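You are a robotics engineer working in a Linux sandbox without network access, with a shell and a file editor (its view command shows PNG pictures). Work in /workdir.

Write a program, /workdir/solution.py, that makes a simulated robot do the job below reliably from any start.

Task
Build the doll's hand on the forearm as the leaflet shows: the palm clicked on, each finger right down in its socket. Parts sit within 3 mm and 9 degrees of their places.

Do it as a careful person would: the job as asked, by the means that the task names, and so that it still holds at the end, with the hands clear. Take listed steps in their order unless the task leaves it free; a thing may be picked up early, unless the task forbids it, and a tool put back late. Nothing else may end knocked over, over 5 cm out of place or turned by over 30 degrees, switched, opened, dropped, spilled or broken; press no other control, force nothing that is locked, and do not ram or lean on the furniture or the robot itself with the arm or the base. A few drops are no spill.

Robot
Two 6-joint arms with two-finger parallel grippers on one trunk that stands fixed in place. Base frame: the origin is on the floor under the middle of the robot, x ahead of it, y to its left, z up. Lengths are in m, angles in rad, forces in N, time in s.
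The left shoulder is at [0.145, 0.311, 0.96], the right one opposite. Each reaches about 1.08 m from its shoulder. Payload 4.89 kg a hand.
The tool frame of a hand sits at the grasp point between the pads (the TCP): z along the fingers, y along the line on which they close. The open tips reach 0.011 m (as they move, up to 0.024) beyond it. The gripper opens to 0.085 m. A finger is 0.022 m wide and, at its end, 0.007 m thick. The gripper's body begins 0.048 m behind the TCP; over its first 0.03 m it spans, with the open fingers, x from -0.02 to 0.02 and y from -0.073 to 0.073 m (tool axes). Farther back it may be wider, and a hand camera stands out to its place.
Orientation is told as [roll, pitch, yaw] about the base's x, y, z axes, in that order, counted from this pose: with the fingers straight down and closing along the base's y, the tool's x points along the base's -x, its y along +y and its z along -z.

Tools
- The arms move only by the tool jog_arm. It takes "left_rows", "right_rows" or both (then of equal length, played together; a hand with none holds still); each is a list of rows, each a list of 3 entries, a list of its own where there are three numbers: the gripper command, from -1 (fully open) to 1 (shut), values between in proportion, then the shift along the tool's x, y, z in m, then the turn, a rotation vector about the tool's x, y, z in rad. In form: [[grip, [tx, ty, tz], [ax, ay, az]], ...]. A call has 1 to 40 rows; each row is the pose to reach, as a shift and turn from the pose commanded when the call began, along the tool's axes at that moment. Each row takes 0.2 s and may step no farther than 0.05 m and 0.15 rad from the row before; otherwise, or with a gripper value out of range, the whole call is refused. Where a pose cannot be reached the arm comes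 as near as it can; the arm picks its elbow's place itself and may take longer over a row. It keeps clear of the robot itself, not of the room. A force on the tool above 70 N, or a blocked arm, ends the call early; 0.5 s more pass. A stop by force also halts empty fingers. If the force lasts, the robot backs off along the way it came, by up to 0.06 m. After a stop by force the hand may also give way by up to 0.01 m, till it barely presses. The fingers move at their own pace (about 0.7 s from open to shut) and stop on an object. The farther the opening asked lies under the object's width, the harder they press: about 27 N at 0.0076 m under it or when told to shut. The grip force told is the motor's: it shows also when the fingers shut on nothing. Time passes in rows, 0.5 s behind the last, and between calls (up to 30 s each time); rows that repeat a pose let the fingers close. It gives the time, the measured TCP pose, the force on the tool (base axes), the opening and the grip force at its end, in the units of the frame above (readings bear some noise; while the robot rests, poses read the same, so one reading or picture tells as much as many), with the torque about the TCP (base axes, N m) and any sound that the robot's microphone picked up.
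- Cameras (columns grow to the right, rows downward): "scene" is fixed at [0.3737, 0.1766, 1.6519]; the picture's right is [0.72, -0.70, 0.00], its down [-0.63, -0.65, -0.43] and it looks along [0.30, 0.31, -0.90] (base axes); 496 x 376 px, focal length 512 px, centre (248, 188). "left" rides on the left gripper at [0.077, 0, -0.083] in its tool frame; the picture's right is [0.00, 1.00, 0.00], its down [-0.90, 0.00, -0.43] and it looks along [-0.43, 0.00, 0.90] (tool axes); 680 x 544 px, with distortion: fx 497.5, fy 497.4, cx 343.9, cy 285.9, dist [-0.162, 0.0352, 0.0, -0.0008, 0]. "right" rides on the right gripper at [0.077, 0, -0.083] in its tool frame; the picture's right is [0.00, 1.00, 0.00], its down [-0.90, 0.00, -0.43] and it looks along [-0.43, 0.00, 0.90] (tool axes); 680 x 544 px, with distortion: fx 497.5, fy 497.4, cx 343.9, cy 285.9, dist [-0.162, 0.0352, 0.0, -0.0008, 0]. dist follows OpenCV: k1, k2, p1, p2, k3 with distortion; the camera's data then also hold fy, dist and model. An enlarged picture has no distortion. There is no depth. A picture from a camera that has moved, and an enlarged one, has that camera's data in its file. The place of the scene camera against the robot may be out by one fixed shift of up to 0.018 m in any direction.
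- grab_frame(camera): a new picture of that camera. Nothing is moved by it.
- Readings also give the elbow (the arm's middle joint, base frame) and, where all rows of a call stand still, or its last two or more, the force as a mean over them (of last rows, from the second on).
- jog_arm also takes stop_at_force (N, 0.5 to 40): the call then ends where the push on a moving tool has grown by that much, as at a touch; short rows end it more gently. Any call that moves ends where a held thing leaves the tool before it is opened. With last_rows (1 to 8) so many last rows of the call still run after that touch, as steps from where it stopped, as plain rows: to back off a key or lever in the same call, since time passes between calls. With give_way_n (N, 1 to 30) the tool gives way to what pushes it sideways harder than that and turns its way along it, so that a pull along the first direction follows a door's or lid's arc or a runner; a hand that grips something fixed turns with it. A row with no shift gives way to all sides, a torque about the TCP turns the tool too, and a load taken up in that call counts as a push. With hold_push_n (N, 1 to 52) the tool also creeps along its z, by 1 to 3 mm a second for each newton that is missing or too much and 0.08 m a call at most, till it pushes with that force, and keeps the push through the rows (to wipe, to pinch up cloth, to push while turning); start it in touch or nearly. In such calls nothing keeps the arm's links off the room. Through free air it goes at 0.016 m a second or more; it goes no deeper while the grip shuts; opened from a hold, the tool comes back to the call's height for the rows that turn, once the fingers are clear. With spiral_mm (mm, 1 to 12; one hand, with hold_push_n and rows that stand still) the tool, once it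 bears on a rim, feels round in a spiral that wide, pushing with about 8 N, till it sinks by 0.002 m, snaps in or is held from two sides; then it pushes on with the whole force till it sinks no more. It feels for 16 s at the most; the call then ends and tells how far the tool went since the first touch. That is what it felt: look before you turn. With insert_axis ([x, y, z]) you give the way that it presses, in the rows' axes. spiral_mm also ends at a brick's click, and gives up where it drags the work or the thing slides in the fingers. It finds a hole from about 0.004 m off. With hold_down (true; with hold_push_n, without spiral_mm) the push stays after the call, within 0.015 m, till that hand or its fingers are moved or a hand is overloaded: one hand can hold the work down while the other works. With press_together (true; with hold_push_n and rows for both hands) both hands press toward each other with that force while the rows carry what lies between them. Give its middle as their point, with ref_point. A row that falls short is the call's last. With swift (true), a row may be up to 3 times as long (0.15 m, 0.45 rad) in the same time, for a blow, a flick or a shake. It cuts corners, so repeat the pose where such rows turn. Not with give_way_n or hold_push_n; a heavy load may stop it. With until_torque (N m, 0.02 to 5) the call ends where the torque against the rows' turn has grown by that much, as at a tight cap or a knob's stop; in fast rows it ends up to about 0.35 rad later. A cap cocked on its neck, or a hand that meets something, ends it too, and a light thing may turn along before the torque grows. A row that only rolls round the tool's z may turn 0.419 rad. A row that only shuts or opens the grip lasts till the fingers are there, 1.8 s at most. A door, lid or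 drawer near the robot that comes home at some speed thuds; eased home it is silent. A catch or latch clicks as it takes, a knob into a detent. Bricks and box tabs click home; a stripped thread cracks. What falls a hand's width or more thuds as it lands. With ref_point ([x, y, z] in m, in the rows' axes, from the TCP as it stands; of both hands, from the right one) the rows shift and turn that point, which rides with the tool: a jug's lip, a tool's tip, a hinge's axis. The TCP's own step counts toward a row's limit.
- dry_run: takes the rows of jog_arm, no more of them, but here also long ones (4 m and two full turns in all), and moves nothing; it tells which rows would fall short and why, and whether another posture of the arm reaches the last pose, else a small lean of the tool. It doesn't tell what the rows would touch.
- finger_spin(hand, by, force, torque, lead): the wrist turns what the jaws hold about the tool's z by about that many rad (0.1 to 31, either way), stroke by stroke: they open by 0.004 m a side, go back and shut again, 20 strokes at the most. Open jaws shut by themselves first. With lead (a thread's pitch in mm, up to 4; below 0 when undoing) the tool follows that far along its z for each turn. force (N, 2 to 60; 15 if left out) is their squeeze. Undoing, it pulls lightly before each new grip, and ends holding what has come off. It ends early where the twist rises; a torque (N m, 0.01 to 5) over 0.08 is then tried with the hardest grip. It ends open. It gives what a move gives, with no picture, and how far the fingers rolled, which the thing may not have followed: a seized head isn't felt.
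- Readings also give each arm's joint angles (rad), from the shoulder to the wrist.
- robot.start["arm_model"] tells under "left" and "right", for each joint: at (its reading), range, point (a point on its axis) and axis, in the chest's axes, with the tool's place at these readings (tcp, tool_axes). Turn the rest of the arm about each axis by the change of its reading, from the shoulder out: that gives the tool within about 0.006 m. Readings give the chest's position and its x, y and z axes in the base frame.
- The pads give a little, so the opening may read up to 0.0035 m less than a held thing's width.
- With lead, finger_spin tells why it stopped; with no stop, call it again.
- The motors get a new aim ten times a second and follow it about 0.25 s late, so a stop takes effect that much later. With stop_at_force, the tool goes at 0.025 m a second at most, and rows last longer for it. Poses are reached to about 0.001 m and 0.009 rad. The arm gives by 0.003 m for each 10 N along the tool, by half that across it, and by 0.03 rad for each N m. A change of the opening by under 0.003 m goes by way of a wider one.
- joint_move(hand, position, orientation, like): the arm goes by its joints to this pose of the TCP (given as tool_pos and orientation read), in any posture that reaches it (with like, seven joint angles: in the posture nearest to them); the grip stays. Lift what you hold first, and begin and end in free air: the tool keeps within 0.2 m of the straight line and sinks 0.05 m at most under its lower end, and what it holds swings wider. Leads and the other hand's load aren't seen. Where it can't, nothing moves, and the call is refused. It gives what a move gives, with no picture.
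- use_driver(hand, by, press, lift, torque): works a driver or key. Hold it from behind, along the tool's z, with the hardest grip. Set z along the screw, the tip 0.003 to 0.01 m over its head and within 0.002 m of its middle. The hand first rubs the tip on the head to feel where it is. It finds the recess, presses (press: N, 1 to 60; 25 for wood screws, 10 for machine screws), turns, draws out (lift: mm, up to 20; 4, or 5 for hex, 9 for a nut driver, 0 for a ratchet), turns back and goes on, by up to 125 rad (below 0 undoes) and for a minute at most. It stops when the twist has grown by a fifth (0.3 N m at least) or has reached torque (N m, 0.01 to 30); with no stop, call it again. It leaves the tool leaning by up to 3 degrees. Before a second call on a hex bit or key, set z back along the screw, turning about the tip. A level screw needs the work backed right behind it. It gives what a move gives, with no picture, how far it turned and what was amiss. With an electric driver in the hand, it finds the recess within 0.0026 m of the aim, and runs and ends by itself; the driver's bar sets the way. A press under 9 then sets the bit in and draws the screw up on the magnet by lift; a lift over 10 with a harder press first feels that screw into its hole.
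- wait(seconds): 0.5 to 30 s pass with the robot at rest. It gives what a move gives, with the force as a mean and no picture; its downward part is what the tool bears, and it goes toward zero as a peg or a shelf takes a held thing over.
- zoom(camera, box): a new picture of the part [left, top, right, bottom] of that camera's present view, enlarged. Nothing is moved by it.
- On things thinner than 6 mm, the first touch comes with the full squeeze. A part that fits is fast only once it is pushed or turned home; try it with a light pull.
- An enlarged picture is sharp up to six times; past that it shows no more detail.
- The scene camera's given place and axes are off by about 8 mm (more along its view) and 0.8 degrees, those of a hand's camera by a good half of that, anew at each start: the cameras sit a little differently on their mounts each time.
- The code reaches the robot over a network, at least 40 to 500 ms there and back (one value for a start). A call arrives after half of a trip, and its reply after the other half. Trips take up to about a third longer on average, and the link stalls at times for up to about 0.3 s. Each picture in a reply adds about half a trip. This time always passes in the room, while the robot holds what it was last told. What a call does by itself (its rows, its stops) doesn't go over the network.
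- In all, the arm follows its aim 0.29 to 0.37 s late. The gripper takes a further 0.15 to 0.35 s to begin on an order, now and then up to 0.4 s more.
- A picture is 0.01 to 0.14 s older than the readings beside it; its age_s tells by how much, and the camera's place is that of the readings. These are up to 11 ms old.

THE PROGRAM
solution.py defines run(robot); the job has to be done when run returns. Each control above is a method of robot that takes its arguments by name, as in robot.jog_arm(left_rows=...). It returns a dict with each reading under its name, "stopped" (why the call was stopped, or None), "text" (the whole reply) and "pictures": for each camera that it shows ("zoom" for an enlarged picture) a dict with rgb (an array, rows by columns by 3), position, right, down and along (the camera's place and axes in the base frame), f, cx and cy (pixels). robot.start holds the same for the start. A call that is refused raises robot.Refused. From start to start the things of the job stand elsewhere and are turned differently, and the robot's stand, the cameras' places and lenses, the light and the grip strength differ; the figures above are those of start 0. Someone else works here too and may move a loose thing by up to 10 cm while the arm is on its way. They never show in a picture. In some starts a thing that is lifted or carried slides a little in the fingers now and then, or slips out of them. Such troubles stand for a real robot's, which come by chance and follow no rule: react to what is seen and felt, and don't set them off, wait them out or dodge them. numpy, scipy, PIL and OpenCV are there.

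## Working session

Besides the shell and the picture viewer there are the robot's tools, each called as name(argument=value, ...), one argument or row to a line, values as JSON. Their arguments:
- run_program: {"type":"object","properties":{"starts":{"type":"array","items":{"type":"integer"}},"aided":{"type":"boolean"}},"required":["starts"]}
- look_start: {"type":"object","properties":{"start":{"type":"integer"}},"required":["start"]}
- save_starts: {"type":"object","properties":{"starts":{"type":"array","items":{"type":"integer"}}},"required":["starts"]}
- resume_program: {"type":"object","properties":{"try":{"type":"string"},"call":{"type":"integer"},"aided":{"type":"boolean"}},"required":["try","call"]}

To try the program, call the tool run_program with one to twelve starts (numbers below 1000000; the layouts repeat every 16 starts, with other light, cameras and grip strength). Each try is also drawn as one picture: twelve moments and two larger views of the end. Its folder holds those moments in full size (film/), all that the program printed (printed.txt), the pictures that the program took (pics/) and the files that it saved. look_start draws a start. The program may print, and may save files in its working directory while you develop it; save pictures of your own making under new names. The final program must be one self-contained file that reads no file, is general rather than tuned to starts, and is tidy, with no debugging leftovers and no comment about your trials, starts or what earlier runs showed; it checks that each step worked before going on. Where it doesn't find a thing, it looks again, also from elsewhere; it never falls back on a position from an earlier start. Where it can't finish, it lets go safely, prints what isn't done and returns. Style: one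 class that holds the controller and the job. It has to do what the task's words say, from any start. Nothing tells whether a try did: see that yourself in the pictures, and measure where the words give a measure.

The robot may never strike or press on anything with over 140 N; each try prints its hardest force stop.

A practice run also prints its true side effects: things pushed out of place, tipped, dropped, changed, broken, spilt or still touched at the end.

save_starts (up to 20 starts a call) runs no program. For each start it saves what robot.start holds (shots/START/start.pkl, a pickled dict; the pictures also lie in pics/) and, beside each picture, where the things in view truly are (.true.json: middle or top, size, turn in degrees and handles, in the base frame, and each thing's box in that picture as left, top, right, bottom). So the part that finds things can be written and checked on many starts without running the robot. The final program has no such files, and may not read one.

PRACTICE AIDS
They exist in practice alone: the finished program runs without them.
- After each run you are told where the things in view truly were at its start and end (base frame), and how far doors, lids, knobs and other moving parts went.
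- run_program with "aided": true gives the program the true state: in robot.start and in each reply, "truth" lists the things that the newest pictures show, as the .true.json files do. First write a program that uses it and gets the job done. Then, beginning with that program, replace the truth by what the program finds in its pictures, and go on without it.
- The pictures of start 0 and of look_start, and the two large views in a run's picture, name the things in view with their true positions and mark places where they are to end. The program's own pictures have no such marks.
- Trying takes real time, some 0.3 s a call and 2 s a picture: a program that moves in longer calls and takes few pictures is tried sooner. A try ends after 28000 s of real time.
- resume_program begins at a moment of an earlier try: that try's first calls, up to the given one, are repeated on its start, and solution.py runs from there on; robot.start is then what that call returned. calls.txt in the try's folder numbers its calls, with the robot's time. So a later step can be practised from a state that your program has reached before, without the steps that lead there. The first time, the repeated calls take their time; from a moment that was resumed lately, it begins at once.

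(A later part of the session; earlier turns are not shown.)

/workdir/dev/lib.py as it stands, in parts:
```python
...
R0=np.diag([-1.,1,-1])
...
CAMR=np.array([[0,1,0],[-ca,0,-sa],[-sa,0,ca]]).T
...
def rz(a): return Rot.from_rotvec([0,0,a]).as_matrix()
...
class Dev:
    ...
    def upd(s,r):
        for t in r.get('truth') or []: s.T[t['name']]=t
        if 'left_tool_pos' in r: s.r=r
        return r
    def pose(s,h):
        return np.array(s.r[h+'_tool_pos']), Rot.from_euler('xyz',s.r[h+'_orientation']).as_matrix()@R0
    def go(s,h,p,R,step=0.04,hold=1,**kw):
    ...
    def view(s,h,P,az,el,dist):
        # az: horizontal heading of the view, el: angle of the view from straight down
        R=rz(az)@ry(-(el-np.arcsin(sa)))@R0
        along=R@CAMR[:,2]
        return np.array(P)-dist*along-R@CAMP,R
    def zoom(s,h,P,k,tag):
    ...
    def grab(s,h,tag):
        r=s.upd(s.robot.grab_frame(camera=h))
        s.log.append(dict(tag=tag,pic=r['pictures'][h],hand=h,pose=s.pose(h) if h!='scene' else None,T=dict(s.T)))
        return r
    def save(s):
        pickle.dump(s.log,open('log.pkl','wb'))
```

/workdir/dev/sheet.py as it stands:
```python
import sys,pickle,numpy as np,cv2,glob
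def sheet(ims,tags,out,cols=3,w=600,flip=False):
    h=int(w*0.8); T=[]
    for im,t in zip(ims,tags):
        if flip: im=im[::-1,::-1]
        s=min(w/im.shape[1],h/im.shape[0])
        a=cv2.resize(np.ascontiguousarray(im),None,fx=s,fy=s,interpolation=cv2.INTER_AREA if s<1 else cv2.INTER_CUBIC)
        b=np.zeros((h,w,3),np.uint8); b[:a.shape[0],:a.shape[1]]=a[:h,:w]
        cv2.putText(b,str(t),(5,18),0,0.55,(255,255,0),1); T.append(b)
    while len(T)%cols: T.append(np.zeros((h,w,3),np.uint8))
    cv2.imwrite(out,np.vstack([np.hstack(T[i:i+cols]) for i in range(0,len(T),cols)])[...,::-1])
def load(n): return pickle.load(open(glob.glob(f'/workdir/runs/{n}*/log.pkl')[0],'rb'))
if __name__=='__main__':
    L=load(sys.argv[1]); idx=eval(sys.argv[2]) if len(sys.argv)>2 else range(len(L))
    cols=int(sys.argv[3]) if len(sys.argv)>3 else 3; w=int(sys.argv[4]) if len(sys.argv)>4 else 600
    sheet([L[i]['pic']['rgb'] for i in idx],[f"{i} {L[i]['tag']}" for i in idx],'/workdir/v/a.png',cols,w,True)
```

View /workdir/v/b.png

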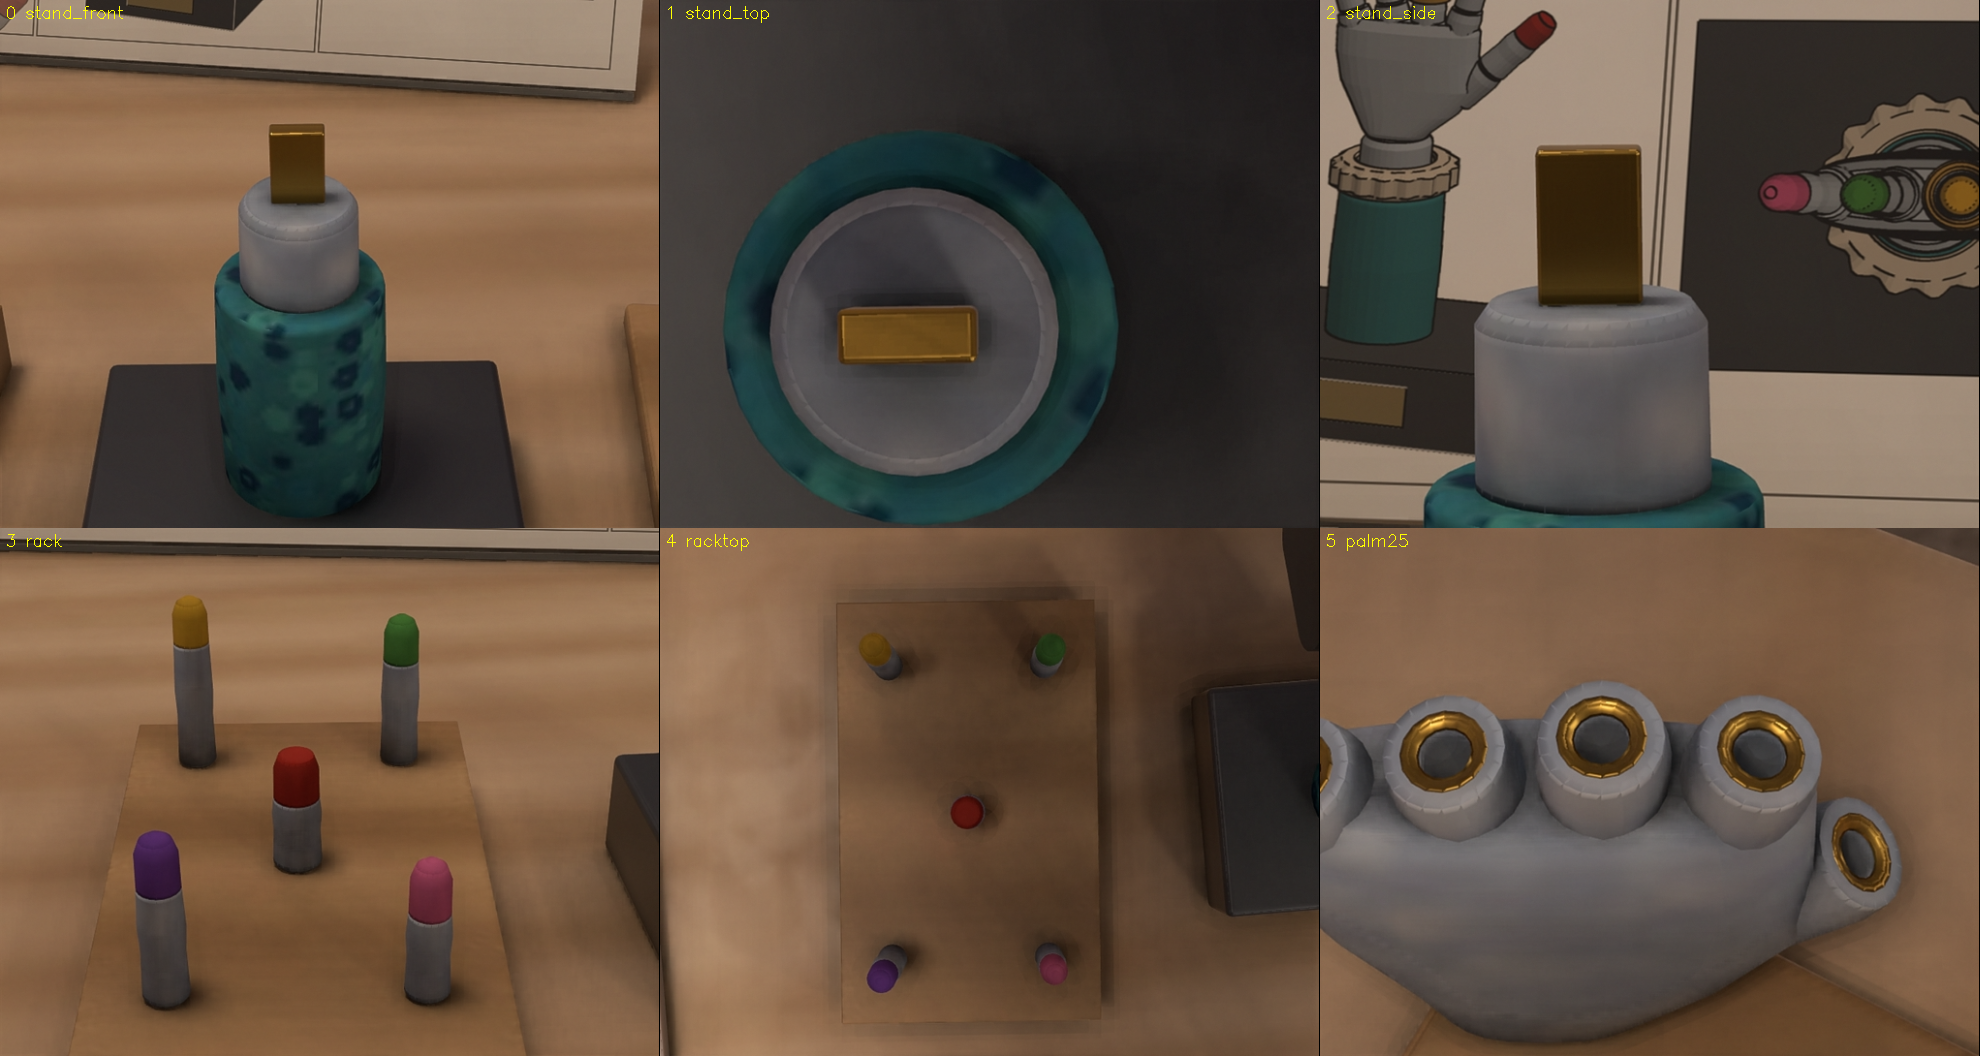

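View /workdir/v/a.png

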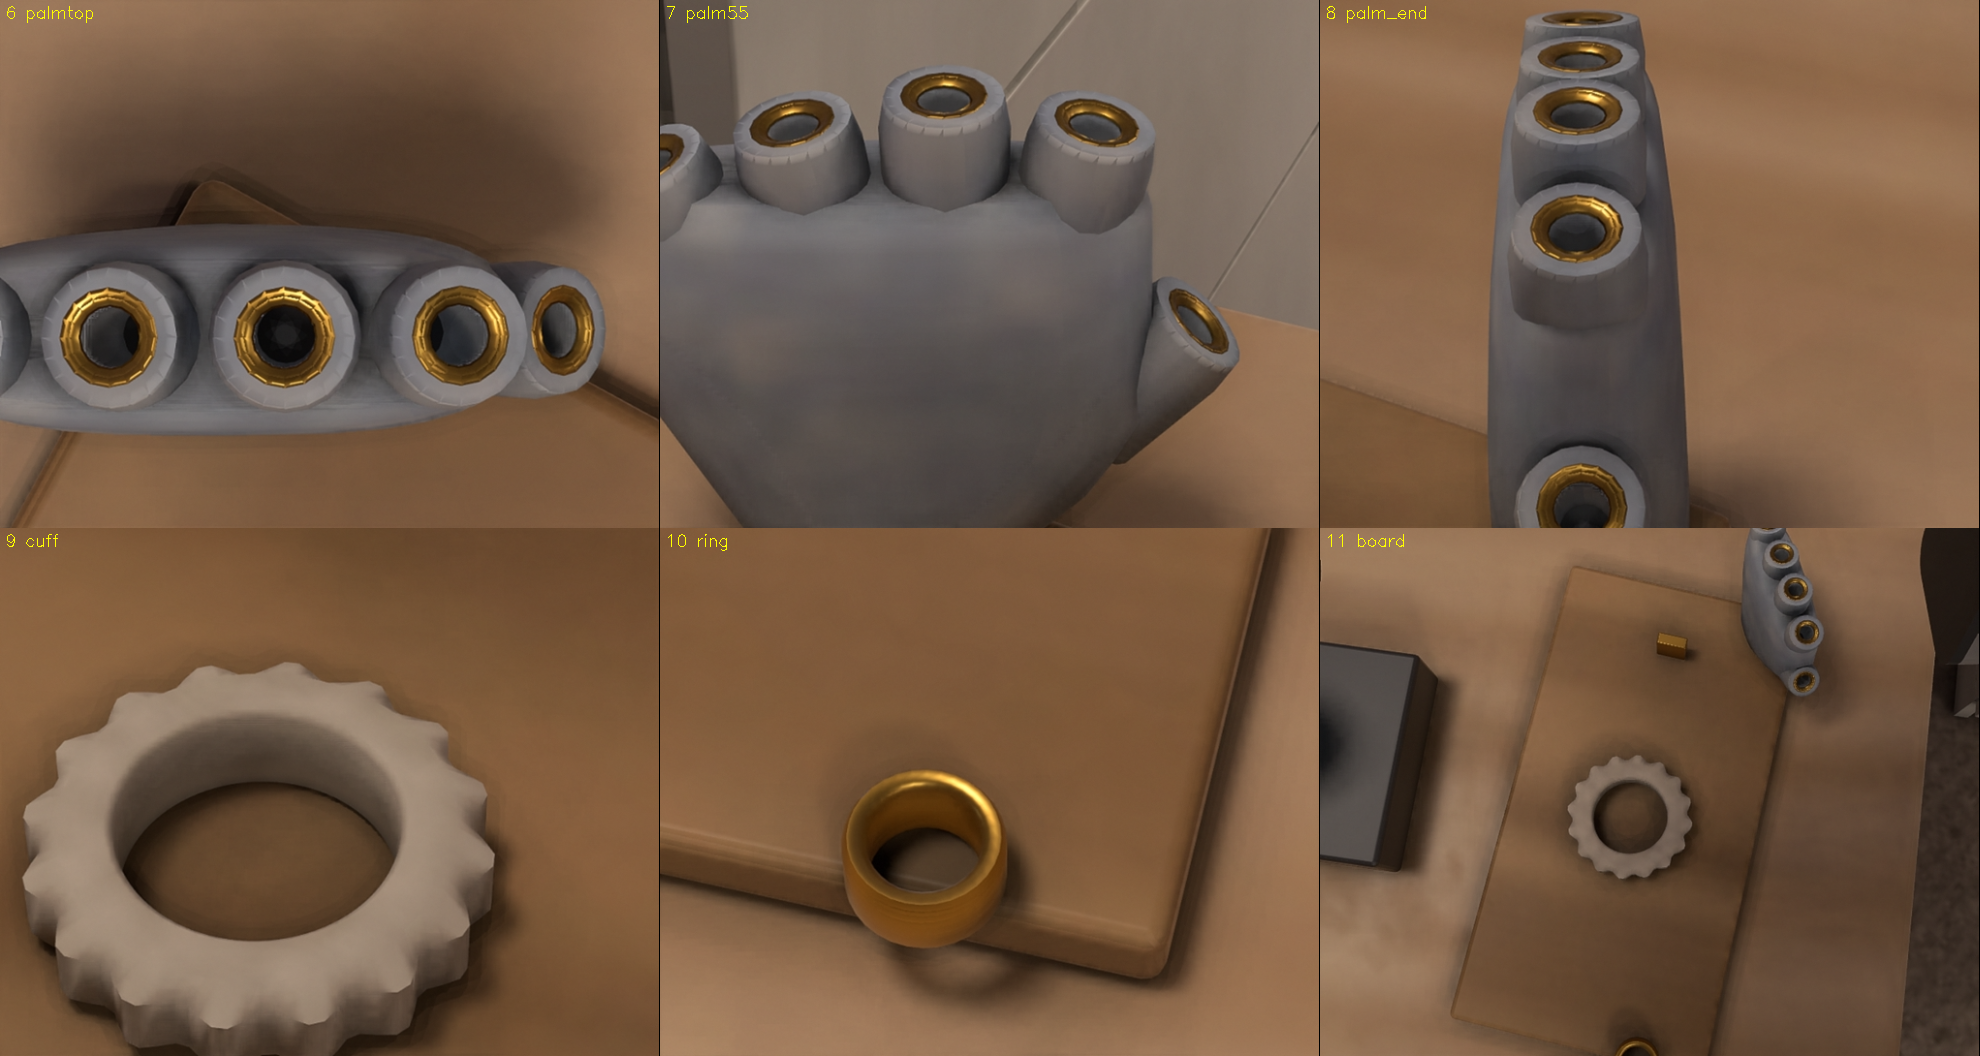

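```bash
cd /workdir; cat > dev/t1.py <<'EOF'
import sys; sys.path.insert(0,'dev')
from lib import *; from sheet import load
np.set_printoptions(suppress=True,precision=2,linewidth=150)
def rel(pic,p,R):
    C=np.array([pic['right'],pic['down'],pic['along']]).T
    return R.T@(pic['position']-p)*1e3, Rot.from_matrix(R.T@C@CAMR.T).as_rotvec()*1e3
for i in range(16):
    s=pickle.load(open(f'shots/{i}/start.pkl','rb'))
    o=[]
    for h in ['left','right']:
        p=np.array(s[h+'_tool_pos']); R=Rot.from_euler('xyz',s[h+'_orientation']).as_matrix()@R0
        o+=list(rel(s['pictures'][h],p,R))
    P=s['pictures']['left'];Q=s['pictures']['right']
    print(i,*o,P['f'],P['cx'],P['cy'],P['dist'][0],Q['f'],Q['cx'])
for e in load('005'):
    print(e['tag'],*rel(e['pic'],*e['pose']),e['pic']['f'],e['pic']['cx'],e['pic']['cy'],e['pic']['rgb'].shape,e['pic']['age_s'])
EOF
python3 dev/t1.py; cat runs/005_start2/calls.txt | head -30; ls runs/005_start2/pics
```

```text
0 [ 77.1  -0.1 -82.9] [-0.52 -0.13 -0.28] [ 75.7   0.2 -83.8] [-0.6   0.09 -1.08] 497.5 343.9 285.9 -0.162 497.5 343.9
1 [ 76.9  -0.3 -83. ] [0.71 0.09 0.58] [ 76.    1.1 -83.8] [0.83 0.09 0.72] 497.5 343.9 285.9 -0.162 497.5 343.9
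2 [ 78.4  -0.3 -82.3] [-0.04  0.31 -1.54] [ 77.    1.2 -84.1] [ 0.52 -0.22 -1.87] 497.5 343.9 285.9 -0.162 497.5 343.9
3 [ 77.    0.1 -83. ] [1.42 0.36 0.69] [ 75.9  -0.4 -83.8] [0.84 0.   0.7 ] 497.5 343.9 285.9 -0.162 497.5 343.9
4 [ 76.8   0.  -83.2] [-0.89  2.15 -1.2 ] [ 78.    -0.06 -83.8 ] [ 0.07  2.19 -2.29] 497.5 343.9 285.9 -0.162 497.5 343.9
5 [ 77.1   0.2 -83.3] [-0.47  0.89  0.69] [ 76.4  -1.2 -83.9] [-0.42  0.8   0.22] 497.5 343.9 285.9 -0.162 497.5 343.9
6 [ 77.2   0.1 -83.2] [-1.66  0.76  1.5 ] [ 76.6  -0.8 -83.6] [-0.61  1.12  0.81] 497.5 343.9 285.9 -0.162 497.5 343.9
7 [ 76.8  -0.2 -82.8] [-1.96  0.76  0.3 ] [ 77.3   1.2 -84.1] [-1.32  1.43  0.06] 497.5 343.9 285.9 -0.162 497.5 343.9
8 [ 76.8   0.4 -82.9] [-0.02  0.45  0.78] [ 76.8  -1.3 -83.9] [-0.34  0.31  0.81] 497.5 343.9 285.9 -0.162 497.5 343.9
9 [ 76.8  -0.1 -82.9] [-0.91 -0.31 -1.1 ] [ 75.8   0.  -84.1] [-1.5  -0.89 -0.81] 497.5 343.9 285.9 -0.162 497.5 343.9
10 [ 76.9  -0.1 -83. ] [ 1.58  1.12 -0.2 ] [ 77.1   1.  -83.8] [1.76 1.52 0.6 ] 497.5 343.9 285.9 -0.162 497.5 343.9
11 [ 77.2  -0.2 -83. ] [-0.25  0.36  0.67] [ 76.5   0.9 -83.7] [-0.37  0.45  0.5 ] 497.5 343.9 285.9 -0.162 497.5 343.9
12 [ 77.    0.2 -83. ] [ 0.11 -0.54 -0.71] [ 76.5  -0.9 -84. ] [ 0.55 -0.22  0.16] 497.5 343.9 285.9 -0.162 497.5 343.9
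13 [ 77.    0.4 -83. ] [-0.8   0.31  0.29] [ 77.6  -1.1 -83.8] [ 0.2   0.85 -0.9 ] 497.5 343.9 285.9 -0.162 497.5 343.9
14 [ 77.2   0.3 -83.1] [1.09 1.12 0.3 ] [ 76.6  -1.3 -83.9] [1.02 1.34 0.16] 497.5 343.9 285.9 -0.162 497.5 343.9
15 [ 76.8  -0.2 -83.1] [-0.5  -0.22  1.52] [ 77.2    1.57 -83.7 ] [ 0.39 -0.9   2.05] 497.5 343.9 285.9 -0.162 497.5 343.9
stand_front [ 78.39  -0.05 -82.36] [-0.25 -0.59 -1.73] 1469.2 347.0 267.7 (545, 680, 3) 0.035
stand_top [ 78.67  -0.1  -82.37] [ 0.86  0.91 -1.16] 2982.4 323.9 278.1 (545, 680, 3) 0.034
stand_side [ 78.65   0.98 -81.24] [ 2.94 -2.54 -1.86] 2954.6 327.2 227.0 (545, 680, 3) 0.04
rack [ 78.51  -0.36 -81.82] [-0.41 -1.25 -1.24] 1469.1 354.5 272.1 (545, 680, 3) 0.046
racktop [ 78.69  -0.31 -82.4 ] [ 1.48 -1.05 -1.19] 962.6 337.3 282.6 (545, 680, 3) 0.025
palm25 [ 78.51  -0.29 -82.27] [-0.14 -0.35 -1.85] 2967.8 312.2 304.9 (545, 680, 3) 0.028
palmtop [ 78.77  -0.02 -82.12] [ 0.07 -1.49 -1.48] 2967.8 336.1 256.9 (545, 680, 3) 0.027
palm55 [ 78.16   0.1  -82.02] [-0.11 -0.16 -1.07] 2957.0 345.4 263.0 (545, 680, 3) 0.04
palm_end [ 78.38  -0.06 -82.37] [ 0.73 -0.52 -1.37] 2957.0 351.1 274.9 (545, 680, 3) 0.045
cuff [ 78.35  -0.36 -82.32] [ 0.32  0.4  -1.26] 2957.0 333.2 280.9 (545, 680, 3) 0.031
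ring [ 78.61  -0.27 -82.29] [ 0.16 -0.17 -0.87] 2971.0 342.2 268.8 (545, 680, 3) 0.048
board [ 78.77  -0.37 -82.16] [-0.08 -0.32 -1.03] 858.5 328.0 283.6 (545, 680, 3) 0.037
1 2.7 s jog_arm
2 5.7 s jog_arm
3 6.3 s zoom
4 9.6 s jog_arm
5 10.1 s zoom
6 13.6 s jog_arm
7 14.0 s zoom
8 16.6 s jog_arm
9 17.0 s zoom
10 20.4 s jog_arm
11 20.9 s zoom
12 24.5 s jog_arm
13 24.9 s zoom
14 27.3 s jog_arm
15 27.9 s zoom
16 31.2 s jog_arm
17 31.7 s zoom
18 36.1 s jog_arm
19 36.5 s zoom
20 38.8 s jog_arm
21 39.3 s zoom
22 41.4 s jog_arm
23 41.8 s zoom
24 44.3 s jog_arm
25 44.7 s zoom
000_left.json
000_left.png
000_right.json
000_right.png
000_scene.json
000_scene.png
004_zoom.json
004_zoom.png
006_zoom.json
006_zoom.png
009_zoom.json
009_zoom.png
011_zoom.json
011_zoom.png
014_zoom.json
014_zoom.png
016_zoom.json
016_zoom.png
019_zoom.json
019_zoom.png
021_zoom.json
021_zoom.png
024_zoom.json
024_zoom.png
026_zoom.json
026_zoom.png
029_zoom.json
029_zoom.png
031_zoom.json
031_zoom.png
```

```bash
cd /workdir; cat > dev/p2.py <<'EOF'
def run(robot):
    np.set_printoptions(suppress=True,precision=2,linewidth=150)
    d=Dev(robot)
    d.go('right',[0.45,-0.2,1.05],R0)
    h='left'
    pc,Rc=d.pose(h)
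    def jog(dp,w=(0,0,0),n=1,hold=0):
        nonlocal pc,Rc
        dp=np.array(dp,float); w=np.array(w,float)
        rows=[[-1,list(Rc.T@dp*(i+1)/n),list(Rc.T@w*(i+1)/n)] for i in range(n)]; rows+=[rows[-1]]*hold
        r=d.upd(robot.jog_arm(left_rows=rows))
        pc=pc+dp; Rc=Rot.from_rotvec(w).as_matrix()@Rc
        p,R=d.pose(h); print('t',r['t'],'move',dp*1e3,w*1e3,'err',(p-pc)*1e3,Rot.from_matrix(R@Rc.T).as_rotvec()*1e3, r['left_force'])
    def wait(t=0.5):
        r=d.upd(robot.wait(seconds=t)); p,R=d.pose(h); print('t',r['t'],'  wait err',(p-pc)*1e3,Rot.from_matrix(R@Rc.T).as_rotvec()*1e3, r['left_force'])
    jog([0.25,-0.25,-0.13],n=9); wait(); wait(); wait(2)
    for k in range(3):
        e=np.eye(3)[k]
        for s in [0.01,-0.0003,-0.0003,-0.0003,-0.0003,-0.0003,-0.001,0.0005,0.0005,0.0005]:
            jog(e*s)
        wait()
    for k in range(3):
        e=np.eye(3)[k]
        for s in [0.1,-0.004,-0.004,-0.004,-0.088]:
            jog([0,0,0],e*s)
        wait()
    PA=np.array([0.7,0.207,0.778])
    def shot(P,az,el,dist,k,tag):
        p,R=d.view('left',P,np.radians(az),np.radians(el),dist)
        d.go('left',p,R,hold=1); d.upd(robot.wait(seconds=0.5))
        r=d.zoom('left',P,k,tag); return r
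    for az,el in [(-75,0),(-75,30),(-75,55),(-75,-20),(-30,40),(15,0),(15,45),(15,-20),(60,20),(105,0),(105,35),(-120,25)]:
        shot(PA,az,el,0.2,3.5,f'palm {az} {el}')
    d.grab('left','wide')
    d.save()
EOF
cat dev/lib.py dev/p2.py > solution.py
```

```text
(no output)
```

run_program(
  starts=[2],
)

```text
start 2: the program ran to its end; ended at 142 s after 93 calls; force stops 0; side effects: none; picture: runs/006_start2/film.png
truly, at the start (base frame, m): forearm stand middle [0.662, 0.373, 0.783], turned -99.0 degrees; lace cuff middle [0.637, 0.256, 0.743], turned -104.0 degrees; purple-tipped finger middle [0.646, 0.525, 0.761], turned -103.0 degrees; pink-tipped finger middle [0.636, 0.478, 0.758], turned -103.0 degrees; red-tipped thumb middle [0.685, 0.491, 0.757], turned -103.0 degrees; yellow-tipped finger middle [0.734, 0.505, 0.764], turned -103.0 degrees; green-tipped finger middle [0.723, 0.458, 0.762], turned -103.0 degrees; gold ring middle [0.56, 0.255, 0.742], turned 32.0 degrees; doll palm middle [0.7, 0.207, 0.762], turned -165.0 degrees; small parts board middle [0.641, 0.255, 0.74], turned -104.0 degrees
truly, at the end (base frame, m): forearm stand middle [0.662, 0.373, 0.783], turned -99.0 degrees; lace cuff middle [0.637, 0.256, 0.743], turned -104.0 degrees; purple-tipped finger middle [0.646, 0.525, 0.761], turned -103.0 degrees; pink-tipped finger middle [0.636, 0.478, 0.758], turned -103.0 degrees; red-tipped thumb middle [0.685, 0.491, 0.757], turned -103.0 degrees; yellow-tipped finger middle [0.734, 0.505, 0.764], turned -103.0 degrees; green-tipped finger middle [0.723, 0.458, 0.762], turned -103.0 degrees; gold ring middle [0.56, 0.255, 0.742], turned 32.0 degrees; doll palm middle [0.7, 0.207, 0.762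], turned -165.0 degrees; small parts board middle [0.641, 0.255, 0.74], turned -104.0 degrees; finger rack middle [0.685, 0.491, 0.74], turned -103.0 degrees; hand leaflet middle [1.001, 0.402, 0.863], turned -108.0 degrees
e [0. 0. 0.] [-4. -0. -0.] err [ 0.2  0.  -0.1] [6. 0. 0.] [1.3, 0.3, 0.2]
t 63.0 move [0. 0. 0.] [-88.  -0.  -0.] err [-0.3 -0.6  0.7] [-0.  0.  0.] [-0.4, -1.2, -0.2]
t 64.4   wait err [-0.3 -0.6  0.7] [-2.  0.  0.] [0.3, 0.2, -0.3]
t 65.7 move [0. 0. 0.] [  0. 100.   0.] err [-0.9  0.1 -0.5] [-0.  1.  0.] [0.1, 0.8, 0.3]
t 66.9 move [0. 0. 0.] [-0. -4. -0.] err [-0.9  0.2 -0.1] [ 1.99 -3.   -0.19] [-1.0, 0.3, 0.0]
t 68.1 move [0. 0. 0.] [-0. -4. -0.] err [0.  0.5 0.9] [ 1.99  2.   -0.19] [-0.6, 0.0, -0.4]
t 69.4 move [0. 0. 0.] [-0. -4. -0.] err [-0.1  0.7 -0.1] [ 1.99  6.   -0.18] [0.2, -0.4, -0.4]
t 70.7 move [0. 0. 0.] [ -0. -88.  -0.] err [-0.4  0.8  0.1] [-0.  0. -0.] [-0.3, -0.6, 0.3]
t 72.2   wait err [-0.2  0.7  0.2] [2. 0. 0.] [-0.1, -0.2, -0.5]
t 73.6 move [0. 0. 0.] [  0.   0. 100.] err [-0.2  0.7  0.3] [1.99 0.2  1.  ] [0.4, 0.2, 0.0]
t 74.9 move [0. 0. 0.] [-0. -0. -4.] err [ 0.1 -0.2  0.4] [1.99 0.2  4.  ] [0.2, 0.2, 0.0]
t 76.2 move [0. 0. 0.] [-0. -0. -4.] err [ 0.1 -0.2  0.4] [ 1.99  0.18 -2.  ] [-0.1, -0.2, 0.1]
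t 77.4 move [0. 0. 0.] [-0. -0. -4.] err [ 0.1 -0.2  0.4] [1.99 0.18 2.  ] [0.5, 0.0, 0.0]
t 78.7 move [0. 0. 0.] [ -0.  -0. -88.] err [ 0.1 -0.2  0.4] [2. 0. 0.] [-1.0, 0.2, -0.5]
t 80.1   wait err [ 0.1 -0.2  0.4] [2. 0. 2.] [0.3, 0.3, -0.6]
left go [0.71 0.17 0.87] err mm [-1.4  0.7 -1.1] [ 0.  0. -0.] F [0.0, 0.2, 0.4] op 0.0849 None 
left go [0.7  0.22 0.87] err mm [-0.4 -1.   2. ] [-0. -0. -0.] F [0.6, -0.4, 0.1] op 0.0849 None 
left go [0.69 0.26 0.86] err mm [-0.  -2.3 -1. ] [-0. -0.  0.] F [-0.5, -0.4, 0.1] op 0.0849 None 
left go [0.72 0.15 0.85] err mm [ 1.4  2.5 -0.1] [ 0. -0. -0.] F [-0.8, 0.4, -1.2] op 0.0849 None 
left go [0.67 0.22 0.87] err mm [-1.  -0.4 -1. ] [-0.  0. -0.] F [0.5, -1.3, 0.2] op 0.0849 None 
left go [0.73 0.22 0.87] err mm [ 0.5  0.7 -0. ] [-0.  0.  0.] F [0.2, 0.5, 0.4] op 0.0849 None 
left go [0.66 0.2  0.87] err mm [ 1.6 -0.5 -0.6] [ 0.   -0.01  0.  ] F [-0.3, 0.2, 0.2] op 0.0849 None 
left go [0.76 0.22 0.85] err mm [-2.6  0.7 -0.3] [-0.  0.  0.] F [-0.6, -0.4, 0.7] op 0.0849 None 
left go [0.7  0.21 0.88] err mm [ 0.6 -0.9  0.6] [-0. -0. -0.] F [0.4, 0.3, -1.0] op 0.0849 None 
left go [0.69 0.24 0.87] err mm [-0.6  1.3  0.8] [ 0.    0.01 -0.  ] F [-0.9, 0.1, 0.4] op 0.0849 None 
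left go [0.71 0.18 0.87] err mm [ 1.4 -0.6  0.7] [ 0.   -0.01  0.01] F [-0.1, 0.3, -0.2] op 0.0849 None 
left go [0.7  0.21 0.88] err mm [  2.4 -13.8  -2.2] [ 0.01  0.12 -1.28] F [-0.9, -0.8, -0.2] op 0.0849 None
```

```bash
cd /workdir; head -60 runs/006_start2/printed.txt | cut -c1-140; python3 dev/sheet.py 006 "range(12)" 4 480
```

```text
right go [ 0.45 -0.2   1.05] err mm [-3.  -0.5 -2.1] [0. 0. 0.] F [-0.6, 0.4, 0.8] op 0.085 None 
t 6.3 move [ 250. -250. -130.] [0. 0. 0.] err [ 2.   1.3 -0.8] [0. 0. 0.] [-0.6, 0.6, -0.6]
t 7.8   wait err [ 1.9  1.3 -0.8] [0. 0. 0.] [0.5, -0.2, 0.0]
t 9.3   wait err [ 1.9  1.2 -0.8] [0. 0. 0.] [1.1, -0.1, 0.6]
t 12.3   wait err [ 1.9  1.2 -0.8] [0. 0. 0.] [-0.2, -0.2, -0.1]
t 13.7 move [10.  0.  0.] [0. 0. 0.] err [ 0.9  0.5 -0.5] [0. 0. 0.] [0.8, 0.0, -0.6]
t 15.9 move [-0.3 -0.  -0. ] [0. 0. 0.] err [ 1.1  0.5 -0.3] [0. 0. 0.] [1.2, 0.5, 0.3]
t 17.1 move [-0.3 -0.  -0. ] [0. 0. 0.] err [0.2 0.2 0.7] [0. 0. 0.] [-0.1, -0.9, 0.1]
t 18.4 move [-0.3 -0.  -0. ] [0. 0. 0.] err [ 0.5  0.4 -0.5] [0. 0. 0.] [-0.2, 0.3, 0.1]
t 19.6 move [-0.3 -0.  -0. ] [0. 0. 0.] err [-0.3  0.  -0.3] [0. 0. 0.] [0.5, 0.2, 0.1]
t 20.9 move [-0.3 -0.  -0. ] [0. 0. 0.] err [-0.   0.  -0.4] [0. 0. 0.] [0.1, 0.0, -1.0]
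t 22.2 move [-1. -0. -0.] [0. 0. 0.] err [ 0.1 -0.5 -0.3] [0. 0. 0.] [0.7, 0.5, 0.3]
t 23.5 move [0.5 0.  0. ] [0. 0. 0.] err [-0.4 -0.5 -0.4] [0. 0. 0.] [-0.1, 0.2, -0.1]
t 24.8 move [0.5 0.  0. ] [0. 0. 0.] err [ 0.3  0.  -0.5] [0. 0. 0.] [-0.2, 0.9, 0.2]
t 26.1 move [0.5 0.  0. ] [0. 0. 0.] err [-0.3  0.  -0.4] [0. 0. 0.] [-0.6, 0.6, -0.8]
t 27.7   wait err [-0.3  0.  -0.4] [0. 0. 0.] [0.0, 0.4, 0.8]
t 29.0 move [ 0. 10.  0.] [0. 0. 0.] err [-0.3  0.6 -0.3] [0. 0. 0.] [0.1, 0.1, -0.3]
t 30.2 move [-0.  -0.3 -0. ] [0. 0. 0.] err [-0.3  0.8 -0.4] [0. 0. 0.] [0.5, 0.7, 0.5]
t 31.5 move [-0.  -0.3 -0. ] [0. 0. 0.] err [ 0.1  0.  -0.4] [0. 0. 0.] [-0.2, -0.6, 0.2]
t 32.7 move [-0.  -0.3 -0. ] [0. 0. 0.] err [ 0.2  0.3 -0.4] [0. 0. 0.] [-1.0, -0.1, -0.3]
t 33.9 move [-0.  -0.3 -0. ] [0. 0. 0.] err [-0.8  0.3 -0.1] [0. 0. 0.] [0.5, 0.4, -0.1]
t 35.3 move [-0.  -0.3 -0. ] [0. 0. 0.] err [ 0.2  0.  -0.4] [0. 0. 0.] [-0.3, 0.0, 0.3]
t 36.5 move [-0. -1. -0.] [0. 0. 0.] err [ 0.8  0.  -0.2] [0. 0. 0.] [-0.2, 0.6, -0.5]
t 37.7 move [0.  0.5 0. ] [0. 0. 0.] err [ 0.8 -0.3  0.7] [0. 0. 0.] [-0.4, -1.0, 0.2]
t 39.0 move [0.  0.5 0. ] [0. 0. 0.] err [-0.6 -0.3  0.9] [0. 0. 0.] [-0.6, -0.5, -0.8]
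t 40.3 move [0.  0.5 0. ] [0. 0. 0.] err [-0.5 -0.9 -0.3] [0. 0. 0.] [-0.6, 0.2, -0.1]
t 41.8   wait err [-0.5 -0.9 -0.3] [0. 0. 0.] [0.2, -0.2, 0.1]
t 43.0 move [ 0.  0. 10.] [0. 0. 0.] err [-0.7 -0.6 -0.6] [0. 0. 0.] [0.1, -0.3, 0.2]
t 44.5 move [-0.  -0.  -0.3] [0. 0. 0.] err [ 0.2 -0.3 -0.3] [0. 0. 0.] [0.1, 0.0, -0.4]
t 45.7 move [-0.  -0.  -0.3] [0. 0. 0.] err [-0.3  0.7 -0.2] [0. 0. 0.] [-0.3, 0.3, -0.8]
t 47.0 move [-0.  -0.  -0.3] [0. 0. 0.] err [-0.3  0.7  0.1] [0. 0. 0.] [0.6, 0.3, 0.1]
t 48.2 move [-0.  -0.  -0.3] [0. 0. 0.] err [ 0.3 -0.2 -0.5] [0. 0. 0.] [0.0, 0.0, 0.0]
t 49.7 move [-0.  -0.  -0.3] [0. 0. 0.] err [-0.9  0.4 -0.2] [0. 0. 0.] [-0.4, 0.0, -0.2]
t 50.9 move [-0. -0. -1.] [0. 0. 0.] err [-0.7 -0.7  0.9] [0. 0. 0.] [0.2, 0.4, -0.7]
t 52.2 move [0.  0.  0.5] [0. 0. 0.] err [ 0.1 -0.4  0.6] [0. 0. 0.] [0.2, -0.6, 0.5]
t 53.5 move [0.  0.  0.5] [0. 0. 0.] err [-1.1  0.2 -0.2] [0. 0. 0.] [0.9, 0.0, 0.7]
t 54.8 move [0.  0.  0.5] [0. 0. 0.] err [-0.7 -0.6 -0.6] [0. 0. 0.] [1.1, -0.8, 0.7]
t 56.4   wait err [-0.8 -0.6 -0.6] [0. 0. 0.] [0.0, -0.3, 0.7]
t 57.8 move [0. 0. 0.] [100.   0.   0.] err [ 0.6 -0.6 -0.1] [ 3.  2. -0.] [0.2, -0.1, 0.1]
t 59.1 move [0. 0. 0.] [-4. -0. -0.] err [ 0.3  0.2 -0.1] [-2.  0.  0.] [-0.3, -0.3, -0.3]
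t 60.3 move [0. 0. 0.] [-4. -0. -0.] err [-0.9  0.   0.1] [2. 0. 0.] [0.2, 0.7, -0.4]
t 61.6 move [0. 0. 0.] [-4. -0. -0.] err [ 0.2  0.  -0.1] [6. 0. 0.] [1.3, 0.3, 0.2]
t 63.0 move [0. 0. 0.] [-88.  -0.  -0.] err [-0.3 -0.6  0.7] [-0.  0.  0.] [-0.4, -1.2, -0.2]
t 64.4   wait err [-0.3 -0.6  0.7] [-2.  0.  0.] [0.3, 0.2, -0.3]
t 65.7 move [0. 0. 0.] [  0. 100.   0.] err [-0.9  0.1 -0.5] [-0.  1.  0.] [0.1, 0.8, 0.3]
t 66.9 move [0. 0. 0.] [-0. -4. -0.] err [-0.9  0.2 -0.1] [ 1.99 -3.   -0.19] [-1.0, 0.3, 0.0]
t 68.1 move [0. 0. 0.] [-0. -4. -0.] err [0.  0.5 0.9] [ 1.99  2.   -0.19] [-0.6, 0.0, -0.4]
t 69.4 move [0. 0. 0.] [-0. -4. -0.] err [-0.1  0.7 -0.1] [ 1.99  6.   -0.18] [0.2, -0.4, -0.4]
t 70.7 move [0. 0. 0.] [ -0. -88.  -0.] err [-0.4  0.8  0.1] [-0.  0. -0.] [-0.3, -0.6, 0.3]
t 72.2   wait err [-0.2  0.7  0.2] [2. 0. 0.] [-0.1, -0.2, -0.5]
t 73.6 move [0. 0. 0.] [  0.   0. 100.] err [-0.2  0.7  0.3] [1.99 0.2  1.  ] [0.4, 0.2, 0.0]
t 74.9 move [0. 0. 0.] [-0. -0. -4.] err [ 0.1 -0.2  0.4] [1.99 0.2  4.  ] [0.2, 0.2, 0.0]
t 76.2 move [0. 0. 0.] [-0. -0. -4.] err [ 0.1 -0.2  0.4] [ 1.99  0.18 -2.  ] [-0.1, -0.2, 0.1]
t 77.4 move [0. 0. 0.] [-0. -0. -4.] err [ 0.1 -0.2  0.4] [1.99 0.18 2.  ] [0.5, 0.0, 0.0]
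t 78.7 move [0. 0. 0.] [ -0.  -0. -88.] err [ 0.1 -0.2  0.4] [2. 0. 0.] [-1.0, 0.2, -0.5]
t 80.1   wait err [ 0.1 -0.2  0.4] [2. 0. 2.] [0.3, 0.3, -0.6]
left go [0.71 0.17 0.87] err mm [-1.4  0.7 -1.1] [ 0.  0. -0.] F [0.0, 0.2, 0.4] op 0.0849 None 
left go [0.7  0.22 0.87] err mm [-0.4 -1.   2. ] [-0. -0. -0.] F [0.6, -0.4, 0.1] op 0.0849 None 
left go [0.69 0.26 0.86] err mm [-0.  -2.3 -1. ] [-0. -0.  0.] F [-0.5, -0.4, 0.1] op 0.0849 None 
left go [0.72 0.15 0.85] err mm [ 1.4  2.5 -0.1] [ 0. -0. -0.] F [-0.8, 0.4, -1.2] op 0.0849 None 
```

View /workdir/v/a.png

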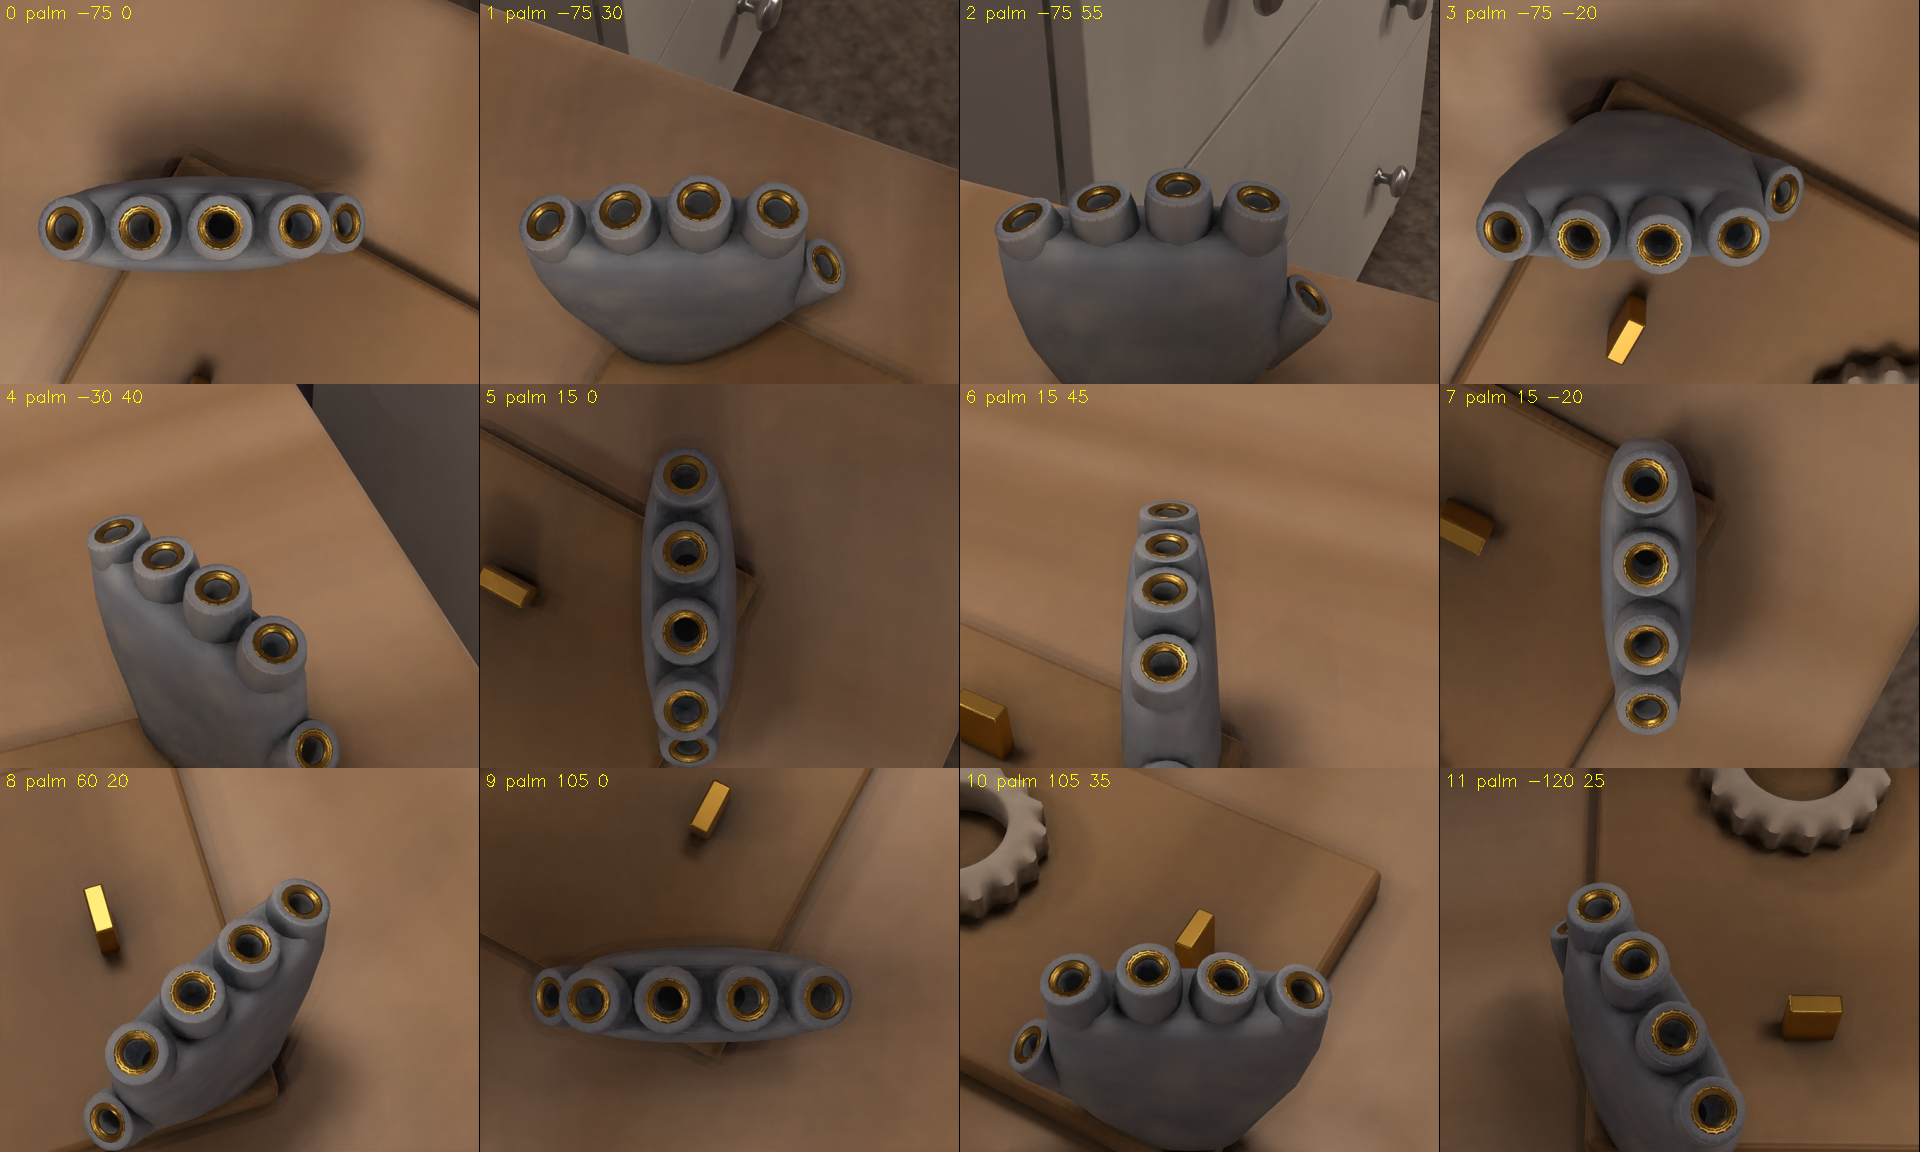

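```bash
cd /workdir; cat > dev/t2.py <<'EOF'
import sys; sys.path.insert(0,'dev')
from lib import *; from sheet import *
from scipy.optimize import least_squares
from scipy.ndimage import map_coordinates
np.set_printoptions(suppress=True,precision=2,linewidth=150)
L=load('006')[:12]
def cam(pic,m):
    C=np.array([pic['right'],pic['down'],pic['along']]).T
    u,_,vt=np.linalg.svd(C); C=u@vt
    return pic['position']+C@m[:3], C@Rot.from_rotvec(m[3:6]).as_matrix()
def proj(pic,m,P):
    c,C=cam(pic,m); q=(P-c)@C
    f=pic['f']*(1+m[6])
    return np.c_[pic['cx']+f*q[:,0]/q[:,2],pic['cy']+f*q[:,1]/q[:,2]]
def ell(im):
    a=cv2.GaussianBlur(im.astype(np.float32),(0,0),0.8)
    g=(a[...,0]-a[...,2])/(a.sum(2)+10)
    m=cv2.morphologyEx((g>0.25).astype(np.uint8),cv2.MORPH_CLOSE,np.ones((5,5)))
    cs,_=cv2.findContours(m,cv2.RETR_EXTERNAL,cv2.CHAIN_APPROX_NONE); out=[]
    for c in cs:
        c=cv2.convexHull(c)
        if len(c)<10 or cv2.contourArea(c)<400: continue
        e=cv2.fitEllipse(c); A=np.pi*e[1][0]*e[1][1]/4
        if abs(cv2.contourArea(c)/A-1)<0.05 and 45<max(e[1])<85: out.append(e)
    return out
E=[ell(e['pic']['rgb']) for e in L]
for e in E: print([np.round(x[0]).tolist() for x in e])
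yaw=np.radians(-165); O=np.array([0.7,0.207,0.738])
loc=np.array([[-.0225,0,.042],[-.010,0,.0455],[.002,0,.048],[.015,0,.046],[.025,0,.024]])
P0=O+loc@rz(yaw).T
m=np.zeros(7)
# first guess of the mount from the top view
for tol in [130,40,15]:
    obs=[]
    for i,e in enumerate(L):
        uv=proj(e['pic'],m,P0)
        if not E[i]: continue
        c=np.array([x[0] for x in E[i]])+0.5
        best=None
        for a in range(len(c)):
            for b in range(5):
                s=c[a]-uv[b]
                if np.linalg.norm(s)>tol: continue
                D=np.linalg.norm(c[:,None]-uv[None]-s,axis=2)
                sc=np.minimum(D.min(1),30).sum()+0.1*np.linalg.norm(s)
                if best is None or sc<best[0]: best=(sc,D)
        if best is None: continue
        for a in range(len(c)):
            if best[1][a].min()<25: obs.append((i,best[1][a].argmin(),c[a]))
    def res(x):
        mm=x[:7].copy(); P=x[7:].reshape(5,3)
        return np.r_[np.concatenate([proj(L[i]['pic'],mm,P[j:j+1])[0]-c for i,j,c in obs]),mm[6]*1e5]
    r=least_squares(res,np.r_[m,P0.ravel()],loss='soft_l1',x_scale=1e-3)
    m=r.x[:7]; P0=r.x[7:].reshape(5,3)
    print(len(obs),m*1e3,np.std(r.fun))
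R=r.fun[:-1].reshape(-1,2)
for i in range(12): print(i,[(int(j),R[k].round(1).tolist()) for k,(a,j,c) in enumerate(obs) if a==i])
print((P0-O)@rz(yaw)*1e3)
pickle.dump((m,P0),open('v/m2.pkl','wb'))
EOF
python3 dev/t2.py
```

```text
[[188.0, 227.0], [253.0, 223.0], [367.0, 222.0], [587.0, 220.0], [480.0, 221.0]]
[[368.0, 258.0], [256.0, 248.0], [480.0, 246.0], [586.0, 230.0], [188.0, 169.0]]
[[369.0, 281.0], [482.0, 262.0], [256.0, 262.0], [591.0, 236.0]]
[[190.0, 269.0], [590.0, 215.0], [254.0, 207.0], [482.0, 205.0], [368.0, 197.0]]
[[517.0, 336.0], [448.0, 300.0], [371.0, 255.0], [289.0, 176.0]]
[[388.0, 415.0], [388.0, 306.0], [388.0, 192.0], [387.0, 80.0]]
[[386.0, 316.0], [388.0, 253.0], [389.0, 149.0]]
[[388.0, 406.0], [387.0, 288.0], [386.0, 173.0], [385.0, 81.0]]
[[251.0, 354.0], [325.0, 294.0], [405.0, 226.0], [486.0, 140.0], [527.0, 41.0]]
[[581.0, 219.0], [191.0, 218.0], [299.0, 216.0], [525.0, 214.0], [413.0, 214.0]]
[[413.0, 260.0], [299.0, 247.0], [524.0, 246.0], [191.0, 229.0], [583.0, 152.0]]
[[454.0, 349.0], [402.0, 273.0], [346.0, 169.0], [291.0, 59.0]]
53 [-4.89  6.88  6.85 -4.21 -2.88  9.19  0.  ] 1.0516286459090551
53 [-4.89  6.88  6.85 -4.21 -2.88  9.19  0.  ] 1.0516286459090551
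53 [-4.89  6.88  6.85 -4.21 -2.88  9.19  0.  ] 1.0516286459090551
0 [(4, [1.9, -0.7]), (3, [2.6, -0.1]), (2, [2.7, -0.3]), (0, [2.7, -0.1]), (1, [2.6, -0.1])]
1 [(2, [-1.0, 2.3]), (3, [-0.8, 2.0]), (1, [-1.1, 2.3]), (0, [-1.1, 2.3]), (4, [-0.9, 0.9])]
2 [(2, [-1.5, -0.2]), (1, [-1.5, -0.0]), (3, [-1.2, -0.5]), (0, [-1.6, 0.0])]
3 [(4, [0.7, 0.3]), (0, [2.0, 0.5]), (3, [2.0, 0.6]), (1, [1.9, 0.7]), (2, [2.0, 0.7])]
4 [(0, [-1.2, -0.2]), (1, [-1.2, 0.1]), (2, [-1.3, 0.1]), (3, [-1.2, 0.2])]
5 [(0, [0.9, -0.3]), (1, [1.0, -0.5]), (2, [1.1, -0.5]), (3, [1.0, -0.8])]
6 [(1, [-0.3, -0.1]), (2, [-0.4, 0.0]), (3, [-0.2, 0.2])]
7 [(0, [1.3, -0.1]), (1, [1.3, -0.1]), (2, [1.0, -0.3]), (3, [0.8, -0.7])]
8 [(0, [0.2, -1.3]), (1, [0.3, -1.1]), (2, [0.1, -1.0]), (3, [-0.0, -0.8]), (4, [0.8, -1.8])]
9 [(4, [0.1, 0.3]), (0, [-0.1, 0.2]), (1, [-0.1, 0.5]), (3, [-0.1, 0.5]), (2, [-0.1, 0.5])]
10 [(2, [-1.3, 0.4]), (1, [-1.0, 0.3]), (3, [-1.5, 0.4]), (0, [-1.0, 0.3]), (4, [-0.5, 0.1])]
11 [(3, [-0.1, -0.8]), (2, [-0.3, -0.5]), (1, [-0.6, -0.6]), (0, [-0.6, -0.5])]
[[-22.11   0.69  42.13]
 [ -9.97   0.67  45.55]
 [  2.37   0.66  47.98]
 [ 14.69   0.64  45.22]
 [ 23.67   0.6   25.15]]
```

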